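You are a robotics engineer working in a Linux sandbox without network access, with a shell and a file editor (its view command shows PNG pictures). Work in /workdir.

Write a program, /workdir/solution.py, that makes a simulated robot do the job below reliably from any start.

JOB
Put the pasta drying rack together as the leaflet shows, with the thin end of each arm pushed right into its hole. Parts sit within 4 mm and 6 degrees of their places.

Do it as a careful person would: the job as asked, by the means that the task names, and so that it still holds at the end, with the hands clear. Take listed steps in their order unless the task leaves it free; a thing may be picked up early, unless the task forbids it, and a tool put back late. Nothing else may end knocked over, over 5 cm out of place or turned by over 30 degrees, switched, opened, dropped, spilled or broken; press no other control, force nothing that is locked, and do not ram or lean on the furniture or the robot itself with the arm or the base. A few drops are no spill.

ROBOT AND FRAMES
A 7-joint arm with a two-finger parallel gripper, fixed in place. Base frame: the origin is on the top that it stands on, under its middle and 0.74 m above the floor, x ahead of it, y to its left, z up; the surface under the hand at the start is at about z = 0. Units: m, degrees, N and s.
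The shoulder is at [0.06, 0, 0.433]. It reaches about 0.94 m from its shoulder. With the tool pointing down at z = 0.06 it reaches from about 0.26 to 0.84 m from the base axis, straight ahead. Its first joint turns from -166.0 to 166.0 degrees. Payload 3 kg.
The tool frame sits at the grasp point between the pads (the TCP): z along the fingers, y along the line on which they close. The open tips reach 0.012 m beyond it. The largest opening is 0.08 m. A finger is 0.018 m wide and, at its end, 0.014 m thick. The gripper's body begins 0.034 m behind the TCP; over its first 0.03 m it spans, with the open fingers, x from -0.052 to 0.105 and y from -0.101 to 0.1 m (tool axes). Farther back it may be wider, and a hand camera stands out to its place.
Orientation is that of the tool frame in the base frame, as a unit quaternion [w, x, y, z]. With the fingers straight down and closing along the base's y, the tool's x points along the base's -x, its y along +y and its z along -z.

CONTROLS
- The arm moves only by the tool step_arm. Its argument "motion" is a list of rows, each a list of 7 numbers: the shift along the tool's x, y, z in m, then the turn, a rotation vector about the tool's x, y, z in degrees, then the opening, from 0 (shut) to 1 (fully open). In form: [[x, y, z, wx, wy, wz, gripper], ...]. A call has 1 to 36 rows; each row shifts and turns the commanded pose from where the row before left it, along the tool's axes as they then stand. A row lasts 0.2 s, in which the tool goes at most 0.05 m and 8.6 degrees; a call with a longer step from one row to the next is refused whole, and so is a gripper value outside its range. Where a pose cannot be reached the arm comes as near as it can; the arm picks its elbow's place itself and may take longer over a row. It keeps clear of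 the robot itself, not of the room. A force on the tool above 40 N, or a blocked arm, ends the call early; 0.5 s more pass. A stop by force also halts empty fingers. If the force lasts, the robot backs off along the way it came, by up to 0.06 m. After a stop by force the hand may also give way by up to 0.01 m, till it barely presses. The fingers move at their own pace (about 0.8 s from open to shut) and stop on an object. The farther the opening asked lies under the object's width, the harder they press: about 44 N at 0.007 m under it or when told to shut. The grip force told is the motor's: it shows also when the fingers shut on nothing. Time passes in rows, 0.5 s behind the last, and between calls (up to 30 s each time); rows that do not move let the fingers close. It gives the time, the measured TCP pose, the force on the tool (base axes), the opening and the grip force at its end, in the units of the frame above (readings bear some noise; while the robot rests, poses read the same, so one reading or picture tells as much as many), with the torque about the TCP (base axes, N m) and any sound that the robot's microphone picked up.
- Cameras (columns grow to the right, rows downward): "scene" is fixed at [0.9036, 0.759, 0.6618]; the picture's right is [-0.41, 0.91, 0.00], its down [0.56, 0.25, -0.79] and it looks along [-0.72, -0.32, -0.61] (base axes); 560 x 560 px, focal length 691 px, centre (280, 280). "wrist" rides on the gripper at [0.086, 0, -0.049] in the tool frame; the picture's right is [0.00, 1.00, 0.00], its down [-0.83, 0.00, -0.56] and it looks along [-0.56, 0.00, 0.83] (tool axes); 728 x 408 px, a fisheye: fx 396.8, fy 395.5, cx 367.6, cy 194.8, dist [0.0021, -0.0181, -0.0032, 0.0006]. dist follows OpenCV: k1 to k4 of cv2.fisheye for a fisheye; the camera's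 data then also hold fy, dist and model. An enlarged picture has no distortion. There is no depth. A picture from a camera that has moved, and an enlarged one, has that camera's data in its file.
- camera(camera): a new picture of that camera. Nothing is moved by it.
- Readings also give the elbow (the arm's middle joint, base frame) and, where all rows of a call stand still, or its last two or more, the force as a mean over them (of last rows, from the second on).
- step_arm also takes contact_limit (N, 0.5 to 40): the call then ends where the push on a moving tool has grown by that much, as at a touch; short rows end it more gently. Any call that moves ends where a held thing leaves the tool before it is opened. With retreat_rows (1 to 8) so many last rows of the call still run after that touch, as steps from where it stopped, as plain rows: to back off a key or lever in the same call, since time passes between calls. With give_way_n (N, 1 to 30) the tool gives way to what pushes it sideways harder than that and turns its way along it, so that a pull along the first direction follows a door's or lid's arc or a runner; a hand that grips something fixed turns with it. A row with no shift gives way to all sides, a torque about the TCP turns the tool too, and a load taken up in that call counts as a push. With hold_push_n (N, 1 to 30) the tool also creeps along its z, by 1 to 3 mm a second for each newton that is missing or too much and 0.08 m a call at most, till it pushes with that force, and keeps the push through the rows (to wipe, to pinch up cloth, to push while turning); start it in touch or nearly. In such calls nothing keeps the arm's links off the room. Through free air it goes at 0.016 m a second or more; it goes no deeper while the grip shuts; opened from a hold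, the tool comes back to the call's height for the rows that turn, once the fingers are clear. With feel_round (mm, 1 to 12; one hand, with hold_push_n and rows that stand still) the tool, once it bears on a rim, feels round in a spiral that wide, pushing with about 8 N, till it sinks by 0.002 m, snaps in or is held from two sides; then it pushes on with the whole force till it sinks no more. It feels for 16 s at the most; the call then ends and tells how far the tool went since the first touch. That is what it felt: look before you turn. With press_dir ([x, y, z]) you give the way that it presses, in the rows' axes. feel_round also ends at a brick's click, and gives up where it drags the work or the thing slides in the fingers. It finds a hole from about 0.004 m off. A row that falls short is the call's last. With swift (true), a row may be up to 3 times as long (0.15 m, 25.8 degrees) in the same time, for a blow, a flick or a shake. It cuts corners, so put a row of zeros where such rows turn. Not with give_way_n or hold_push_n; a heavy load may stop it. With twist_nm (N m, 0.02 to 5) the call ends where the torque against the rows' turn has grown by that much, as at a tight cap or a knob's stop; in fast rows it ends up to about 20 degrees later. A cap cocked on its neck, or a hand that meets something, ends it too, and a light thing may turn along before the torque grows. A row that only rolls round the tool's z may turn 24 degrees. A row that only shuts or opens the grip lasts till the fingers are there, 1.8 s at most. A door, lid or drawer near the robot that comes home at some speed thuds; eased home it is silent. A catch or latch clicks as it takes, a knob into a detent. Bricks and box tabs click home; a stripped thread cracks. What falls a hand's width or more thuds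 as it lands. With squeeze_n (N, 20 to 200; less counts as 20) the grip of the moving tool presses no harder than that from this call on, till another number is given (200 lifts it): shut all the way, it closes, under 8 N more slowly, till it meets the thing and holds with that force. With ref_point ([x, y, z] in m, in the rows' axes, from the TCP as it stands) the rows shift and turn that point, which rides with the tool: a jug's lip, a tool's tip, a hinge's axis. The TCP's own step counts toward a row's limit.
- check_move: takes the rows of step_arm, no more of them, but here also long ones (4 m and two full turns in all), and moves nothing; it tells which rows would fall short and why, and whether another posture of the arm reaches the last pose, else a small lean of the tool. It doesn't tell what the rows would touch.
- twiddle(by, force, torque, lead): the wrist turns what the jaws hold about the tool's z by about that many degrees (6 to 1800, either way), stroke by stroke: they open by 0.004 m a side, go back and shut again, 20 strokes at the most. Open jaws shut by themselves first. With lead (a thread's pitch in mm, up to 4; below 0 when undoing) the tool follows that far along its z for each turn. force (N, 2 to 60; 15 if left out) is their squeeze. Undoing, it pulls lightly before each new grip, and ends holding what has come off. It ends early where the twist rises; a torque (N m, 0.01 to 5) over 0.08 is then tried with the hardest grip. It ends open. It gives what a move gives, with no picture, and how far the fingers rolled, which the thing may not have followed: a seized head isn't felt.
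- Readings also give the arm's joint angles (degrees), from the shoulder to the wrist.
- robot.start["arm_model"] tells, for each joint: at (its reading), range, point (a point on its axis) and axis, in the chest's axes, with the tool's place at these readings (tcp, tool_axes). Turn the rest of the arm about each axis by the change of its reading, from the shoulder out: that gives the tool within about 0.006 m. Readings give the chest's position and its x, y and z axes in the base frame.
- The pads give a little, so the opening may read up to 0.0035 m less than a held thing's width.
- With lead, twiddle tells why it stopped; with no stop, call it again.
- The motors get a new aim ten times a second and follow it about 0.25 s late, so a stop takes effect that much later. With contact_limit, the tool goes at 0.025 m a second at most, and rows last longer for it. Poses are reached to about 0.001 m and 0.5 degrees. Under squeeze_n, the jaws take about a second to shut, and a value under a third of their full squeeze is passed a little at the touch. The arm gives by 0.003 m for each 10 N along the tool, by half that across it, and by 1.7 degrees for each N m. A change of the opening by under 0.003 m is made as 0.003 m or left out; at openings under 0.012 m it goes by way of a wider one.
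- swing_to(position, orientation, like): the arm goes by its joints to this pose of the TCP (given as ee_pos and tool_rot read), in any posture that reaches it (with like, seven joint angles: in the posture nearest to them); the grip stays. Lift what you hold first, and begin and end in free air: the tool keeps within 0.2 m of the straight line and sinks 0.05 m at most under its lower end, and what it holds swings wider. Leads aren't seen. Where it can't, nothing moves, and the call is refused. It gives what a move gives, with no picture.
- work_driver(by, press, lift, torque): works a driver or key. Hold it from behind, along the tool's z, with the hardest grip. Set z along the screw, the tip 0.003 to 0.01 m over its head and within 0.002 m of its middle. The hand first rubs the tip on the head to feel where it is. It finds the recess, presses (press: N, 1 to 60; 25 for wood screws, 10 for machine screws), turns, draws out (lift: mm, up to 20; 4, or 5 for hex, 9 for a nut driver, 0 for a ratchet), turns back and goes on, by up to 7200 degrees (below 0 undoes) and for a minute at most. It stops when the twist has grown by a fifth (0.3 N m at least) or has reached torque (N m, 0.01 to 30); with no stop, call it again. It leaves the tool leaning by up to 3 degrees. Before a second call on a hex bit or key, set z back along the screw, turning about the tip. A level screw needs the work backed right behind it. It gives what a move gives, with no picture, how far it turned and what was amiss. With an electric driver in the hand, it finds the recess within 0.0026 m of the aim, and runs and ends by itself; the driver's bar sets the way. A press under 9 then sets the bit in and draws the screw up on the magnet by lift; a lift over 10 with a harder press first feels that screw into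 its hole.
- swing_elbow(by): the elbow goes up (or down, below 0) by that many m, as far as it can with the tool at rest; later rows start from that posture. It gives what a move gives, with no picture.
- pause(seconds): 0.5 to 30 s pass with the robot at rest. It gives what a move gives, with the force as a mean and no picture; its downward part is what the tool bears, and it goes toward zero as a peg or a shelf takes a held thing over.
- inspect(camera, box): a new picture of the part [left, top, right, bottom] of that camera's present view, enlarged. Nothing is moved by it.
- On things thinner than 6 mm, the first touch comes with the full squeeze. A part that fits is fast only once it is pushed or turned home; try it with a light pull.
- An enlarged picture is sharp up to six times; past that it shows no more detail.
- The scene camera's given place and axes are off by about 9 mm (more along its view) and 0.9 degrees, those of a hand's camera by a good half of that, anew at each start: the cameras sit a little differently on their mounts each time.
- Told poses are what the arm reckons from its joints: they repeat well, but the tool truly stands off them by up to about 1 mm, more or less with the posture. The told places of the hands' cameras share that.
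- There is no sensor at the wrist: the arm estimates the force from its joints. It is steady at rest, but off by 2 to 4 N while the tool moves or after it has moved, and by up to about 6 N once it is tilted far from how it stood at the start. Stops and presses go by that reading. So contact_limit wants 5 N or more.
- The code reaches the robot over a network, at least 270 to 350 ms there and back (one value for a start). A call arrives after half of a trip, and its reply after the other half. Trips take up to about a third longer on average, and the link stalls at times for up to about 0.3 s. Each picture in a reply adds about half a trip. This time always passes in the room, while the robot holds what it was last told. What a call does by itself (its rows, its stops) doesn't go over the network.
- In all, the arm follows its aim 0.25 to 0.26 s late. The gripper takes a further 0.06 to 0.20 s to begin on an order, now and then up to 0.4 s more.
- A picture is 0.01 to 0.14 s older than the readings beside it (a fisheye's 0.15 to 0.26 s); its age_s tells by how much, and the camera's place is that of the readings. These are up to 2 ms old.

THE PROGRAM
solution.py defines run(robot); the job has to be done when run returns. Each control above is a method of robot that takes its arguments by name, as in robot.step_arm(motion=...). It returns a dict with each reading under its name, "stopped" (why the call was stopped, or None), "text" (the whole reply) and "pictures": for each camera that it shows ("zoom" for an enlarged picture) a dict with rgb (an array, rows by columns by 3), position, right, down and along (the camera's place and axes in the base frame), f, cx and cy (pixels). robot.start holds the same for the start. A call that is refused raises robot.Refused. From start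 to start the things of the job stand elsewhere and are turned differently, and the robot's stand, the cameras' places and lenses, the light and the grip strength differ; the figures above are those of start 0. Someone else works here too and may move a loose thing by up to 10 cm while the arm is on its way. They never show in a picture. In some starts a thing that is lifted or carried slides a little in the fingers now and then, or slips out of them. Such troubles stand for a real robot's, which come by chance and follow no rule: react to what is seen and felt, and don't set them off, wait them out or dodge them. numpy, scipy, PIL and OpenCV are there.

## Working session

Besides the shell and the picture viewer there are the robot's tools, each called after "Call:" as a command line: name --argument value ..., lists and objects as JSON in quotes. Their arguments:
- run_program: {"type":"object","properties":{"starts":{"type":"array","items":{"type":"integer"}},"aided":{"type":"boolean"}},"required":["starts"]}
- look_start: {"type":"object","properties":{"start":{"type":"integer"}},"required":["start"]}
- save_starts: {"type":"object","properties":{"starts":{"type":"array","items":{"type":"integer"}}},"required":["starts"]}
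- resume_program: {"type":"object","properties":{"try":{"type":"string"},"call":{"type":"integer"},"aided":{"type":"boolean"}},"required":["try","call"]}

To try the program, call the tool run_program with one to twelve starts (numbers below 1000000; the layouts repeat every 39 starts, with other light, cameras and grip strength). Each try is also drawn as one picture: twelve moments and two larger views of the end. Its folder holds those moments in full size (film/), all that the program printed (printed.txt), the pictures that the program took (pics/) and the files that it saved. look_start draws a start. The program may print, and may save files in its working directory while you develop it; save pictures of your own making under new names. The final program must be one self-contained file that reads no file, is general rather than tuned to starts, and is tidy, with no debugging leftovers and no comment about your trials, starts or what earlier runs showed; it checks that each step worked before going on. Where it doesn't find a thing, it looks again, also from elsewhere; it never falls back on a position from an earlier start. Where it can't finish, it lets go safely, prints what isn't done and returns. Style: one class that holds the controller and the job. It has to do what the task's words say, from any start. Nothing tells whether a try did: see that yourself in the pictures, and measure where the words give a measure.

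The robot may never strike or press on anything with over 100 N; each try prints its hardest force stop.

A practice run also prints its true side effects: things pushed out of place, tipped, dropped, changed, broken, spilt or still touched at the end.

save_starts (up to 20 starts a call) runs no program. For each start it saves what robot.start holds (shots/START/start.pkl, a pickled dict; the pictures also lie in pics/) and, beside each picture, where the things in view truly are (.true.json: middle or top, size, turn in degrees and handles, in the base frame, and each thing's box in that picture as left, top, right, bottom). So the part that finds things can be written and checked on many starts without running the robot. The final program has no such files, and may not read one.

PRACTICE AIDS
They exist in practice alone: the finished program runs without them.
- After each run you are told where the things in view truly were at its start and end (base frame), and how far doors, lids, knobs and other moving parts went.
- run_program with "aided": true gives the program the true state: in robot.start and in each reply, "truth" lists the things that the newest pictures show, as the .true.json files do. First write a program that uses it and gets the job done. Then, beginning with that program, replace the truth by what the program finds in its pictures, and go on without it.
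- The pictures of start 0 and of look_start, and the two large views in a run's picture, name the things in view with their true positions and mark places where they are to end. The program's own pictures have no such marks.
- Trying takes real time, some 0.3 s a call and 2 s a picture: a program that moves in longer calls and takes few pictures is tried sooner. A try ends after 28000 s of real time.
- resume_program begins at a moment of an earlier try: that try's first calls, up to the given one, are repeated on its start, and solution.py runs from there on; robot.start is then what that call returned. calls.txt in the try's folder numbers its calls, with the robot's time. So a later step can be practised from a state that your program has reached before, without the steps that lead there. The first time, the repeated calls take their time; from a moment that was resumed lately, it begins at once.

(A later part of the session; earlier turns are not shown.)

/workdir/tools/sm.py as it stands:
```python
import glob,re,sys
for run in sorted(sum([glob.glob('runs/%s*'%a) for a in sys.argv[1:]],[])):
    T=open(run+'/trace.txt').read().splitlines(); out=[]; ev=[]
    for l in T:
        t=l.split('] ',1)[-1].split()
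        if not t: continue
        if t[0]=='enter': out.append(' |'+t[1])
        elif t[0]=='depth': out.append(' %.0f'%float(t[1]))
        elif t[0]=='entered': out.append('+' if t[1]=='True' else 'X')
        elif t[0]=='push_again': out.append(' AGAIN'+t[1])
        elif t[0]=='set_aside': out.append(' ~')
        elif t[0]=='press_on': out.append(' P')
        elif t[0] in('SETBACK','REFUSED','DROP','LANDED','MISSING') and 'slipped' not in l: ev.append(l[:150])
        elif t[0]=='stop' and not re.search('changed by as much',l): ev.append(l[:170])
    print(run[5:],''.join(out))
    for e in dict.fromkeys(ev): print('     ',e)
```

Call:
run_program --starts '[69,70,71,72,74,75]' --aided true

```text
start 69: the program ran to its end; ended at 2118 s after 759 calls; force stops 0; side effects: none; picture: runs/033_start69/film.png
truly, at the start (base frame, m): rack foot middle [0.523, 0.277, 0.029], turned -176.0 degrees; rack post middle [0.37, 0.417, 0.025], turned 75.0 degrees; rack head middle [0.668, 0.424, 0.036], turned -176.0 degrees; rack arm middle [0.397, 0.268, 0.029], turned -89.0 degrees; rack arm middle [0.352, 0.267, 0.029], turned -89.0 degrees; rack arm middle [0.307, 0.267, 0.029], turned -89.0 degrees; rack arm middle [0.262, 0.266, 0.029], turned -89.0 degrees; rack arm middle [0.687, 0.27, 0.029], turned -89.0 degrees; rack arm middle [0.732, 0.271, 0.029], turned -89.0 degrees; rack arm middle [0.777, 0.271, 0.029], turned -89.0 degrees; rack arm middle [0.822, 0.271, 0.029], turned -89.0 degrees
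truly, at the end (base frame, m): rack foot middle [0.523, 0.277, 0.029], turned -176.0 degrees; rack post middle [0.523, 0.277, 0.136], turned 94.0 degrees; rack head middle [0.524, 0.276, 0.25], turned -176.0 degrees; rack arm middle [0.426, 0.268, 0.262], turned -175.0 degrees; rack arm middle [0.45, 0.34, 0.262], turned 139.0 degrees; rack arm middle [0.517, 0.374, 0.262], turned 94.0 degrees; rack arm middle [0.565, -0.042, 0.005], turned -156.0 degrees; rack arm middle [0.598, 0.212, 0.262], turned -41.0 degrees; rack arm middle [0.621, 0.283, 0.262], turned 3.0 degrees; rack arm middle [0.861, 0.362, 0.017], turned -160.0 degrees; rack arm middle [0.531, 0.179, 0.262], turned -86.0 degrees; drying rack board middle [0.541, 0.314, 0.014], turned 1.0 degrees
[62] The arm slipped out of the fingers.
[113] The arm slipped out of the fingers.
[137] The arm slipped out of the fingers.
[162] The arm slipped out of the fingers.
[186] The arm slipped out of the fingers.
[209] The arm slipped out of the fingers.
[283] The arm isn't where it was.
[299] The arm isn't where it was.
[343] The arm isn't where it was.
[361] The arm isn't where it was.
[384] The arm isn't where it was.
[400] The arm isn't where it was.
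[416] The arm isn't where it was.
[448] The arm isn't where it was.
[464] The arm isn't where it was.
[480] The arm isn't where it was.
[496] The arm isn't where it was.
[512] The arm isn't where it was.
[547] The arm isn't where it was.
[563] The arm isn't where it was.
[579] The arm isn't where it was.
[596] The arm isn't where it was.
[612] The arm isn't where it was.
[628] The arm isn't where it was.
[644] The arm isn't where it was.
[660] The arm isn't where it was.
[677] The arm isn't where it was.
[693] The arm isn't where it was.
[709] The arm isn't where it was.
[725] The arm isn't where it was.
[741] The arm isn't where it was.
[757] The arm isn't where it was.
Not done: 2 of the 8 arms are not seen right in their holes.
refused [] calls 759 time 2117.5 cpu 786

start 70: the program ran to its end; ended at 1141 s after 432 calls; force stops 0; side effects: none; picture: runs/033_start70/film.png
truly, at the start (base frame, m): rack foot middle [0.197, -0.448, 0.029], turned -91.0 degrees; rack post middle [0.355, -0.281, 0.025], turned -8.0 degrees; rack head middle [0.369, -0.469, 0.036], turned 152.0 degrees; rack arm middle [0.205, -0.303, 0.029], turned 179.0 degrees; rack arm middle [0.206, -0.258, 0.029], turned 179.0 degrees; rack arm middle [0.207, -0.213, 0.029], turned 179.0 degrees; rack arm middle [0.208, -0.168, 0.029], turned 179.0 degrees; rack arm middle [0.198, -0.593, 0.029], turned 179.0 degrees; rack arm middle [0.197, -0.638, 0.029], turned 179.0 degrees; rack arm middle [0.196, -0.683, 0.029], turned 179.0 degrees; rack arm middle [0.195, -0.728, 0.029], turned 179.0 degrees; drying rack leaflet middle [0.52, -0.196, 0.133], turned -90.0 degrees; drying rack board middle [0.247, -0.449, 0.014], turned -91.0 degrees
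truly, at the end (base frame, m): rack foot middle [0.197, -0.447, 0.029], turned -91.0 degrees; rack post middle [0.197, -0.447, 0.136], turned 89.0 degrees; rack head middle [0.196, -0.448, 0.25], turned 179.0 degrees; rack arm middle [0.294, -0.45, 0.262], turned -2.0 degrees; rack arm middle [0.099, -0.445, 0.262], turned 179.0 degrees; rack arm middle [0.126, -0.516, 0.262], turned -136.0 degrees; rack arm middle [0.267, -0.38, 0.262], turned 44.0 degrees; rack arm middle [0.228, -0.623, 0.017], turned -88.0 degrees; rack arm middle [0.199, -0.35, 0.262], turned 88.0 degrees; rack arm middle [0.194, -0.545, 0.262], turned -92.0 degrees; rack arm middle [0.428, -0.702, 0.005], turned -88.0 degrees; drying rack board middle [0.247, -0.449, 0.014], turned -91.0 degrees
[11] The post isn't where it was.
[83] The arm slipped out of the fingers.
[104] The arm slipped out of the fingers.
[206] The arm slipped out of the fingers.
[250] The arm slipped out of the fingers.
[286] No loose arm can be taken.
[297] No loose arm can be taken.
[308] No loose arm can be taken.
[319] No loose arm can be taken.
[330] No loose arm can be taken.
[341] No loose arm can be taken.
[352] No loose arm can be taken.
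[363] No loose arm can be taken.
[375] No loose arm can be taken.
[386] No loose arm can be taken.
[397] No loose arm can be taken.
[408] No loose arm can be taken.
[420] No loose arm can be taken.
[431] No loose arm can be taken.
Not done: 2 of the 8 arms are not seen right in their holes.
refused [] calls 432 time 1141.2 cpu 387

start 71: the program ran to its end; ended at 867 s after 322 calls; force stops 0; side effects: none; picture: runs/033_start71/film.png
truly, at the start (base frame, m): rack foot middle [0.553, 0.246, 0.029], turned 4.0 degrees; rack post middle [0.373, 0.39, 0.025], turned 86.0 degrees; rack head middle [0.556, 0.43, 0.036], turned 110.0 degrees; rack arm middle [0.408, 0.242, 0.029], turned -86.0 degrees; rack arm middle [0.364, 0.239, 0.029], turned -86.0 degrees; rack arm middle [0.319, 0.236, 0.029], turned -86.0 degrees; rack arm middle [0.274, 0.233, 0.029], turned -86.0 degrees; rack arm middle [0.698, 0.261, 0.029], turned -86.0 degrees; rack arm middle [0.743, 0.264, 0.029], turned -86.0 degrees; rack arm middle [0.788, 0.267, 0.029], turned -86.0 degrees; rack arm middle [0.833, 0.27, 0.029], turned -86.0 degrees; drying rack leaflet middle [0.25, 0.58, 0.133], turned 0.0 degrees; drying rack board middle [0.55, 0.296, 0.014], turned 4.0 degrees; green t-shirt middle [0.641, 0.583, 0.032], its own corners (two of the hem, then the upper outer ends) [[0.646, 0.504, 0.001], [0.637, 0.576, 0.001], [0.739, 0.632, 0.001], [0.564, 0.528, 0.001]], the middle of its top edge [0.663, 0.667, 0.005], 21% lying open
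truly, at the end (base frame, m): rack foot middle [0.553, 0.246, 0.029], turned 4.0 degrees; rack post middle [0.553, 0.246, 0.136], turned 94.0 degrees; rack head middle [0.553, 0.246, 0.25], turned 94.0 degrees; rack arm middle [0.546, 0.344, 0.262], turned 94.0 degrees; rack arm middle [0.364, 0.239, 0.029], turned -86.0 degrees; rack arm middle [0.319, 0.236, 0.029], turned -86.0 degrees; rack arm middle [0.274, 0.233, 0.029], turned -86.0 degrees; rack arm middle [0.455, 0.241, 0.262], turned -177.0 degrees; rack arm middle [0.743, 0.264, 0.029], turned -86.0 degrees; rack arm middle [0.608, 0.136, 0.04], turned -84.0 degrees; rack arm middle [0.705, 0.01, 0.005], turned -176.0 degrees; drying rack board middle [0.55, 0.296, 0.014], turned 4.0 degrees
[121] The arm slipped out of the fingers.
[137] The arm isn't where it was.
[154] The arm isn't where it was.
[171] The arm isn't where it was.
[188] The arm isn't where it was.
[205] The arm isn't where it was.
[222] The arm isn't where it was.
[239] The arm isn't where it was.
[256] The arm isn't where it was.
[271] The arm isn't where it was.
[288] The arm isn't where it was.
[305] The arm isn't where it was.
[320] The arm isn't where it was.
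Not done: 6 of the 8 arms are not seen right in their holes.
refused [] calls 322 time 866.6 cpu 238

start 72: the program ran to its end; ended at 1314 s after 508 calls; force stops 0; side effects: none; picture: runs/033_start72/film.png
truly, at the start (base frame, m): rack foot middle [0.249, 0.501, 0.029], turned -89.0 degrees; rack post middle [0.402, 0.673, 0.025], turned -7.0 degrees; rack head middle [0.421, 0.502, 0.036], turned 105.0 degrees; rack arm middle [0.252, 0.646, 0.029], turned -179.0 degrees; rack arm middle [0.252, 0.691, 0.029], turned -179.0 degrees; rack arm middle [0.252, 0.736, 0.029], turned -179.0 degrees; rack arm middle [0.251, 0.781, 0.029], turned -179.0 degrees; rack arm middle [0.255, 0.356, 0.029], turned -179.0 degrees; rack arm middle [0.256, 0.311, 0.029], turned -179.0 degrees; rack arm middle [0.256, 0.266, 0.029], turned -179.0 degrees; rack arm middle [0.256, 0.221, 0.029], turned -179.0 degrees; green t-shirt middle [0.583, 0.36, 0.032], its own corners (two of the hem, then the upper outer ends) [[0.504, 0.355, 0.001], [0.576, 0.364, 0.001], [0.632, 0.261, 0.001], [0.528, 0.436, 0.001]], the middle of its top edge [0.667, 0.337, 0.005], 21% lying open; drying rack board middle [0.299, 0.502, 0.014], turned -89.0 degrees; red tea towel middle [0.41, -0.023, 0.02], its own corners [[0.519, 0.053, 0.001], [0.466, -0.046, 0.001], [0.463, -0.058, 0.013], [0.323, 0.015, 0.006]], 22% lying open
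truly, at the end (base frame, m): rack foot middle [0.249, 0.501, 0.029], turned -89.0 degrees; rack post middle [0.249, 0.501, 0.136], turned -179.0 degrees; rack head middle [0.248, 0.501, 0.25], turned 91.0 degrees; rack arm middle [0.347, 0.503, 0.262], turned 1.0 degrees; rack arm middle [0.15, 0.501, 0.262], turned 180.0 degrees; rack arm middle [0.178, 0.569, 0.262], turned 135.0 degrees; rack arm middle [0.18, 0.431, 0.262], turned -135.0 degrees; rack arm middle [0.253, 0.403, 0.262], turned -87.0 degrees; rack arm middle [0.248, 0.599, 0.262], turned 91.0 degrees; rack arm middle [0.318, 0.433, 0.262], turned -45.0 degrees; rack arm middle [0.316, 0.571, 0.262], turned 46.0 degrees; drying rack board middle [0.299, 0.502, 0.014], turned -89.0 degrees
[109] The arm slipped out of the fingers.
[150] The arm slipped out of the fingers.
[178] The arm slipped out of the fingers.
[202] The arm slipped out of the fingers.
[226] The arm slipped out of the fingers.
[255] The arm slipped out of the fingers.
[302] The arm isn't where it was.
[338] Something is in the way to the arm.
[437] The arm isn't where it was.
The rack is put together.
refused [] calls 508 time 1313.0 cpu 370

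start 74: the program ran to its end; ended at 1274 s after 492 calls; force stops 0; side effects: none; picture: runs/033_start74/film.png
truly, at the start (base frame, m): rack foot middle [0.555, 0.244, 0.029], turned -3.0 degrees; rack post middle [0.394, 0.409, 0.025], turned 85.0 degrees; rack head middle [0.706, 0.401, 0.036], turned 19.0 degrees; rack arm middle [0.411, 0.257, 0.029], turned -93.0 degrees; rack arm middle [0.366, 0.26, 0.029], turned -93.0 degrees; rack arm middle [0.321, 0.263, 0.029], turned -93.0 degrees; rack arm middle [0.276, 0.265, 0.029], turned -93.0 degrees; rack arm middle [0.7, 0.24, 0.029], turned -93.0 degrees; rack arm middle [0.745, 0.238, 0.029], turned -93.0 degrees; rack arm middle [0.79, 0.235, 0.029], turned -93.0 degrees; rack arm middle [0.835, 0.232, 0.029], turned -93.0 degrees; drying rack leaflet middle [0.25, 0.58, 0.133], turned 0.0 degrees
truly, at the end (base frame, m): rack foot middle [0.554, 0.244, 0.029], turned -3.0 degrees; rack post middle [0.555, 0.244, 0.136], turned 86.0 degrees; rack head middle [0.555, 0.244, 0.25], turned -4.0 degrees; rack arm middle [0.56, 0.342, 0.262], turned 87.0 degrees; rack arm middle [0.455, 0.466, 0.005], turned 5.0 degrees; rack arm middle [0.457, 0.25, 0.262], turned 176.0 degrees; rack arm middle [0.628, 0.308, 0.262], turned 41.0 degrees; rack arm middle [0.547, 0.146, 0.262], turned -95.0 degrees; rack arm middle [0.716, 0.422, 0.017], turned 11.0 degrees; rack arm middle [0.652, 0.239, 0.262], turned -3.0 degrees; rack arm middle [0.619, 0.17, 0.262], turned -48.0 degrees; drying rack board middle [0.558, 0.294, 0.014], turned -3.0 degrees
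[66] The arm slipped out of the fingers.
[111] The arm slipped out of the fingers.
[131] The arm slipped out of the fingers.
[171] The arm slipped out of the fingers.
[229] The arm slipped out of the fingers.
[264] The arm slipped out of the fingers.
[314] No loose arm can be taken.
[325] No loose arm can be taken.
[338] No loose arm can be taken.
[352] No loose arm can be taken.
[366] No loose arm can be taken.
[380] No loose arm can be taken.
[394] No loose arm can be taken.
[408] No loose arm can be taken.
[422] No loose arm can be taken.
[435] No loose arm can be taken.
[449] No loose arm can be taken.
[463] No loose arm can be taken.
[477] No loose arm can be taken.
[491] No loose arm can be taken.
Not done: 2 of the 8 arms are not seen right in their holes.
refused [] calls 492 time 1274.3 cpu 427

start 75: the program ran to its end; ended at 1079 s after 420 calls; force stops 0; side effects: none; picture: runs/033_start75/film.png
truly, at the start (base frame, m): rack foot middle [0.521, 0.222, 0.029], turned 166.0 degrees; rack post middle [0.335, 0.37, 0.025], turned 92.0 degrees; rack head middle [0.572, 0.39, 0.036], turned 164.0 degrees; rack arm middle [0.361, 0.22, 0.029], turned -90.0 degrees; rack arm middle [0.316, 0.22, 0.029], turned -90.0 degrees; rack arm middle [0.271, 0.22, 0.029], turned -90.0 degrees; rack arm middle [0.226, 0.22, 0.029], turned -90.0 degrees; rack arm middle [0.651, 0.222, 0.029], turned -90.0 degrees; rack arm middle [0.696, 0.222, 0.029], turned -90.0 degrees; rack arm middle [0.741, 0.222, 0.029], turned -90.0 degrees; rack arm middle [0.786, 0.223, 0.029], turned -90.0 degrees; drying rack board middle [0.505, 0.266, 0.014], turned 0.0 degrees; drying rack leaflet middle [0.3, 0.53, 0.133], turned 0.0 degrees
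truly, at the end (base frame, m): rack foot middle [0.521, 0.222, 0.029], turned 166.0 degrees; rack post middle [0.521, 0.222, 0.136], turned 166.0 degrees; rack head middle [0.522, 0.222, 0.25], turned 166.0 degrees; rack arm middle [0.617, 0.199, 0.262], turned -14.0 degrees; rack arm middle [0.473, 0.307, 0.262], turned 120.0 degrees; rack arm middle [0.437, 0.173, 0.262], turned -151.0 degrees; rack arm middle [0.606, 0.272, 0.262], turned 31.0 degrees; rack arm middle [0.827, 0.464, 0.005], turned -16.0 degrees; rack arm middle [0.497, 0.127, 0.262], turned -105.0 degrees; rack arm middle [0.546, 0.317, 0.262], turned 76.0 degrees; rack arm middle [0.427, 0.246, 0.262], turned 165.0 degrees; drying rack board middle [0.505, 0.266, 0.014], turned 0.0 degrees
[128] The arm slipped out of the fingers.
[149] The arm slipped out of the fingers.
[253] No loose arm can be taken.
[266] No loose arm can be taken.
[279] No loose arm can be taken.
[292] No loose arm can be taken.
[305] No loose arm can be taken.
[318] No loose arm can be taken.
[331] No loose arm can be taken.
[343] No loose arm can be taken.
[356] No loose arm can be taken.
[369] No loose arm can be taken.
[382] No loose arm can be taken.
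[394] No loose arm can be taken.
[406] No loose arm can be taken.
[419] No loose arm can be taken.
Not done: 1 of the 8 arms are not seen right in their holes.
refused [] calls 420 time 1078.9 cpu 339
```

```bash
cd /workdir && python3 tools/sm.py 033 | cut -c1-170
```

```text
033_start69  P P ~ |4 0 1 -8X |4 7+ 16 ~ |0 7+ 17 |2 8+ 22 |6 7+ 16 |3 7+ 13 17 ~ |7 8+ 16
      [60 157s p12] DROP arm from [ 0.1  -0.35  0.11] filled set()
      [74 180s p16] LANDED [-0.07 -0.74  0.01] [-0.24 -0.74  0.01]
      [111 291s p26] DROP arm from [0.2  0.01 0.23] filled {4}
      [112 293s p26]    stop  z 228.0 F [1.8, -0.3, -2.1] w 0.0221 ['heard: thud']
      [125 315s p30] LANDED [0.4  0.07 0.02] [0.24 0.02 0.02]
      [125 315s p30] LANDED [ 0.13 -0.69  0.01] [ 0.3  -0.69  0.01]
      [135 367s p31] DROP arm from [-0.18 -0.14  0.09] filled {4}
      [149 391s p35] LANDED [-0.15 -0.07  0.03] [-0.22 -0.22  0.03]
      [160 448s p36] DROP arm from [-0.27 -0.01  0.09] filled {4}
      [175 473s p40] LANDED [-0.26  0.08  0.03] [-0.27 -0.09  0.03]
      [184 520s p41] DROP arm from [ 0.01 -0.36  0.16] filled {4}
      [185 521s p41]    stop  z 179.0 F [0.7, -0.5, -0.4] w 0.0218 ['heard: thud']
      [198 542s p45] LANDED [-0.08 -0.4   0.01] [ 0.08 -0.34  0.01]
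      [207 583s p46] DROP arm from [ 0.14 -0.1   0.23] filled {4}
      [208 584s p46]    stop  z 236.4 F [0.0, 0.0, -0.1] w 0.0221 ['heard: thud']
      [220 604s p50] LANDED [ 0.06 -0.29  0.01] [ 0.17 -0.42  0.01]
      [283 799s p68] SETBACK The arm isn't where it was.
      [299 837s p73] SETBACK The arm isn't where it was.
      [311 858s p77] LANDED [ 0.15 -0.03  0.03] [ 0.13 -0.2   0.03]
      [343 958s p86] SETBACK The arm isn't where it was.
      [355 978s p90] LANDED [ 0.15 -0.03  0.03] [ 0.13 -0.2   0.03]
      [361 1014s p92] SETBACK The arm isn't where it was.
      [384 1115s p100] SETBACK The arm isn't where it was.
      [400 1159s p105] SETBACK The arm isn't where it was.
      [416 1206s p110] SETBACK The arm isn't where it was.
      [448 1306s p118] SETBACK The arm isn't where it was.
      [464 1345s p123] SETBACK The arm isn't where it was.
      [480 1382s p128] SETBACK The arm isn't where it was.
      [496 1429s p133] SETBACK The arm isn't where it was.
      [512 1467s p138] SETBACK The arm isn't where it was.
      [547 1568s p148] SETBACK The arm isn't where it was.
      [563 1607s p153] SETBACK The arm isn't where it was.
      [579 1646s p158] SETBACK The arm isn't where it was.
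      [596 1688s p163] SETBACK The arm isn't where it was.
      [612 1724s p168] SETBACK The arm isn't where it was.
      [628 1761s p173] SETBACK The arm isn't where it was.
      [644 1803s p178] SETBACK The arm isn't where it was.
      [660 1846s p183] SETBACK The arm isn't where it was.
      [677 1891s p188] SETBACK The arm isn't where it was.
      [693 1936s p193] SETBACK The arm isn't where it was.
      [709 1982s p198] SETBACK The arm isn't where it was.
      [725 2026s p203] SETBACK The arm isn't where it was.
      [741 2070s p208] SETBACK The arm isn't where it was.
      [757 2111s p213] SETBACK The arm isn't where it was.
033_start70  P P ~ |2 8+ 17 |6 7+ 17 |4 9+ 18 |0 8+ 16 |3 8+ 17 |7 8+ 16
      [11 30s p5] SETBACK The post isn't where it was.
      [81 214s p18] DROP arm from [0.24 0.04 0.29] filled set()
      [82 216s p18]    stop  z 285.6 F [-0.1, -0.4, -1.1] w 0.0218 ['heard: thud']
      [94 235s p22] LANDED [0.25 0.05 0.03] [ 0.21 -0.12  0.03]
      [94 235s p22] LANDED [0.17 0.18 0.01] [0.34 0.19 0.01]
      [102 274s p23] DROP arm from [-0.19 -0.05  0.08] filled set()
      [115 293s p27] LANDED [-0.19  0.04  0.03] [-0.19 -0.13  0.03]
      [204 561s p49] DROP arm from [-0.27  0.13  0.14] filled {0, 2, 4, 6}
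      [205 563s p49]    stop  z 144.9 F [-1.4, 0.9, -2.6] w 0.0222 ['heard: thud']
      [219 586s p53] LANDED [-0.41  0.11  0.01] [-0.27  0.01  0.01]
      [248 670s p59] DROP arm from [ 0.18 -0.09  0.29] filled {0, 2, 3, 4, 6}
      [249 672s p59]    stop  z 303.6 F [-1.3, -0.7, -0.8] w 0.0215 ['heard: thud']
      [261 692s p63] LANDED [ 0.1  -0.02  0.02] [ 0.27 -0.01  0.02]
      [286 764s p70] SETBACK No loose arm can be taken.
      [297 790s p74] SETBACK No loose arm can be taken.
      [308 817s p78] SETBACK No loose arm can be taken.
      [319 842s p82] SETBACK No loose arm can be taken.
      [330 866s p86] SETBACK No loose arm can be taken.
      [341 892s p90] SETBACK No loose arm can be taken.
      [352 917s p94] SETBACK No loose arm can be taken.
      [363 942s p98] SETBACK No loose arm can be taken.
      [375 970s p102] SETBACK No loose arm can be taken.
      [386 997s p106] SETBACK No loose arm can be taken.
      [397 1022s p110] SETBACK No loose arm can be taken.
      [408 1055s p114] SETBACK No loose arm can be taken.
      [420 1088s p118] SETBACK No loose arm can be taken.
      [431 1122s p122] SETBACK No loose arm can be taken.
033_start71  P P P ~ |2 7+ 14 17 |4 8+ 16
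      [119 317s p26] DROP arm from [ 0.06 -0.11  0.3 ] filled {2, 4}
      [120 319s p26]    stop  z 303.7 F [0.4, -0.5, -0.6] w 0.0216 ['heard: thud']
      [133 340s p30] LANDED [ 0.31 -0.7   0.01] [ 0.14 -0.69  0.01]
      [137 367s p31] SETBACK The arm isn't where it was.
      [154 420s p36] SETBACK The arm isn't where it was.
      [171 469s p41] SETBACK The arm isn't where it was.
      [188 517s p46] SETBACK The arm isn't where it was.
      [205 562s p51] SETBACK The arm isn't where it was.
      [222 604s p56] SETBACK The arm isn't where it was.
      [239 649s p61] SETBACK The arm isn't where it was.
      [256 692s p66] SETBACK The arm isn't where it was.
      [271 733s p71] SETBACK The arm isn't where it was.
      [288 777s p76] SETBACK The arm isn't where it was.
      [305 819s p81] SETBACK The arm isn't where it was.
      [320 860s p86] SETBACK The arm isn't where it was.
033_start72  P P ~ ~ |2 7+ 17 |6 7+ 16 ~ |4 7+ 16 ~ |0 7+ 18 |3 7+ 17 |5 7+ 16 |7 7+ 16 ~ |1 6+ 16
      [107 288s p21] DROP arm from [-0.19 -0.04  0.08] filled {2}
      [122 313s p25] LANDED [-0.19  0.04  0.03] [-0.19 -0.13  0.03]
      [148 381s p31] DROP arm from [ 0.14 -0.04  0.08] filled {2, 6}
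      [164 408s p35] LANDED [0.15 0.04 0.03] [ 0.14 -0.13  0.03]
      [176 443s p36] DROP arm from [ 0.03 -0.01  0.36] filled {2, 6}
      [177 445s p36]    stop  z 359.0 F [0.0, 0.1, -2.7] w 0.0219 ['heard: thud, thud, thud']
      [190 466s p40] LANDED [0.07 0.05 0.02] [0.2  0.15 0.02]
      [200 495s p41] DROP arm from [0.22 0.11 0.18] filled {2, 6}
      [215 521s p45] LANDED [0.26 0.2  0.02] [0.18 0.05 0.02]
      [224 561s p46] DROP arm from [0.15 0.14 0.27] filled {2, 6}
      [225 562s p46]    stop  z 280.6 F [-0.7, -0.6, -1.9] w 0.0216 ['heard: thud']
      [245 631s p53] LANDED [ 0.2  -0.29  0.01] [ 0.03 -0.29  0.01]
      [245 631s p53] LANDED [0.13 0.05 0.03] [0.17 0.21 0.01]
      [253 663s p54] DROP arm from [ 0.19 -0.04  0.08] filled {2, 6}
      [270 702s p59] LANDED [0.19 0.04 0.03] [ 0.19 -0.13  0.03]
      [302 790s p68] SETBACK The arm isn't where it was.
      [338 899s p78] SETBACK Something is in the way to the arm.
      [351 918s p82] LANDED [0.08 0.05 0.02] [0.22 0.15 0.02]
      [437 1134s p102] SETBACK The arm isn't where it was.
      [449 1155s p106] LANDED [0.17 0.2  0.02] [0.06 0.07 0.02]
033_start74  P P P ~ |2 7+ 16 17 |6 6+ 16 |4 6+ 16 |0 7+ 16 |1 7+ 16 |7 8+ 17
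      [64 157s p13] DROP arm from [ 0.24 -0.21  0.12] filled set()
      [77 176s p17] LANDED [ 0.17 -0.17  0.01] [ 0.33 -0.25  0.01]
      [109 264s p24] DROP arm from [0.12 0.07 0.34] filled {2}
      [110 265s p24]    stop  z 333.2 F [0.5, -3.4, 0.4] w 0.0219 ['heard: thud']
      [122 283s p28] LANDED [0.15 0.04 0.02] [ 0.15 -0.13  0.02]
      [122 283s p28] LANDED [0.07 0.12 0.02] [0.23 0.16 0.02]
      [129 315s p29] DROP arm from [ 0.24 -0.04  0.08] filled {2}
      [141 333s p33] LANDED [0.15 0.04 0.03] [ 0.15 -0.13  0.03]
      [141 333s p33] LANDED [0.24 0.04 0.03] [ 0.24 -0.13  0.03]
      [169 425s p39] DROP arm from [-0.15  0.02  0.16] filled {2, 6}
      [182 443s p43] LANDED [-0.22  0.07  0.03] [-0.09 -0.04  0.03]
      [227 576s p54] DROP arm from [ 0.23 -0.19  0.29] filled {0, 2, 4, 6}
      [228 577s p54]    stop  z 295.7 F [0.8, -0.7, -1.7] w 0.0218 ['heard: thud']
      [243 600s p58] LANDED [0.07 0.12 0.02] [0.23 0.16 0.01]
      [243 600s p58] LANDED [ 0.15 -0.16  0.02] [ 0.31 -0.22  0.01]
      [262 672s p61] DROP arm from [-0.08  0.15  0.33] filled {0, 2, 4, 6}
      [263 674s p61]    stop  z 341.5 F [-1.1, 0.3, -2.0] w 0.0218 ['heard: thud']
      [276 695s p65] LANDED [-0.2   0.15  0.01] [-0.03  0.18  0.01]
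      [314 798s p75] SETBACK No loose arm can be taken.
      [325 824s p79] LANDED [0.07 0.11 0.02] [0.23 0.16 0.02]
      [325 824s p79] SETBACK No loose arm can be taken.
      [338 853s p83] SETBACK No loose arm can be taken.
      [352 885s p87] SETBACK No loose arm can be taken.
      [366 917s p91] SETBACK No loose arm can be taken.
      [380 950s p95] SETBACK No loose arm can be taken.
      [394 984s p99] SETBACK No loose arm can be taken.
      [408 1019s p103] SETBACK No loose arm can be taken.
      [422 1056s p107] SETBACK No loose arm can be taken.
      [435 1096s p111] SETBACK No loose arm can be taken.
      [449 1139s p115] SETBACK No loose arm can be taken.
      [463 1180s p119] SETBACK No loose arm can be taken.
      [477 1221s p123] SETBACK No loose arm can be taken.
      [491 1262s p127] SETBACK No loose arm can be taken.
033_start75  P P ~ |4 7+ 16 |2 8+ 17 |0 6+ 17 |6 8+ 16 |1 8+ 18 |3 1 0 -7X |3 8+ 18 |7 7+ 17
      [126 317s p29] DROP arm from [ 0.17 -0.03  0.24] filled {0, 2, 4}
      [127 319s p29]    stop  z 244.8 F [-0.6, -1.0, -0.3] w 0.0221 ['heard: thud']
      [139 338s p33] LANDED [0.15 0.05 0.03] [ 0.22 -0.1   0.03]
      [147 364s p34] DROP arm from [0.2  0.02 0.18] filled {0, 2, 4}
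      [148 365s p34]    stop  z 187.7 F [-0.5, -0.1, -0.3] w 0.0218 ['heard: thud']
      [160 384s p38] LANDED [0.24 0.22 0.01] [0.41 0.17 0.01]
      [253 681s p62] SETBACK No loose arm can be taken.
      [266 708s p66] SETBACK No loose arm can be taken.
      [279 735s p70] SETBACK No loose arm can be taken.
      [292 763s p74] SETBACK No loose arm can be taken.
      [305 794s p78] SETBACK No loose arm can be taken.
      [318 822s p82] SETBACK No loose arm can be taken.
      [331 850s p86] SETBACK No loose arm can be taken.
      [343 878s p90] SETBACK No loose arm can be taken.
      [356 909s p94] SETBACK No loose arm can be taken.
      [369 940s p98] SETBACK No loose arm can be taken.
      [382 971s p102] SETBACK No loose arm can be taken.
      [394 998s p106] SETBACK No loose arm can be taken.
      [406 1026s p110] SETBACK No loose arm can be taken.
      [419 1062s p114] SETBACK No loose arm can be taken.
```

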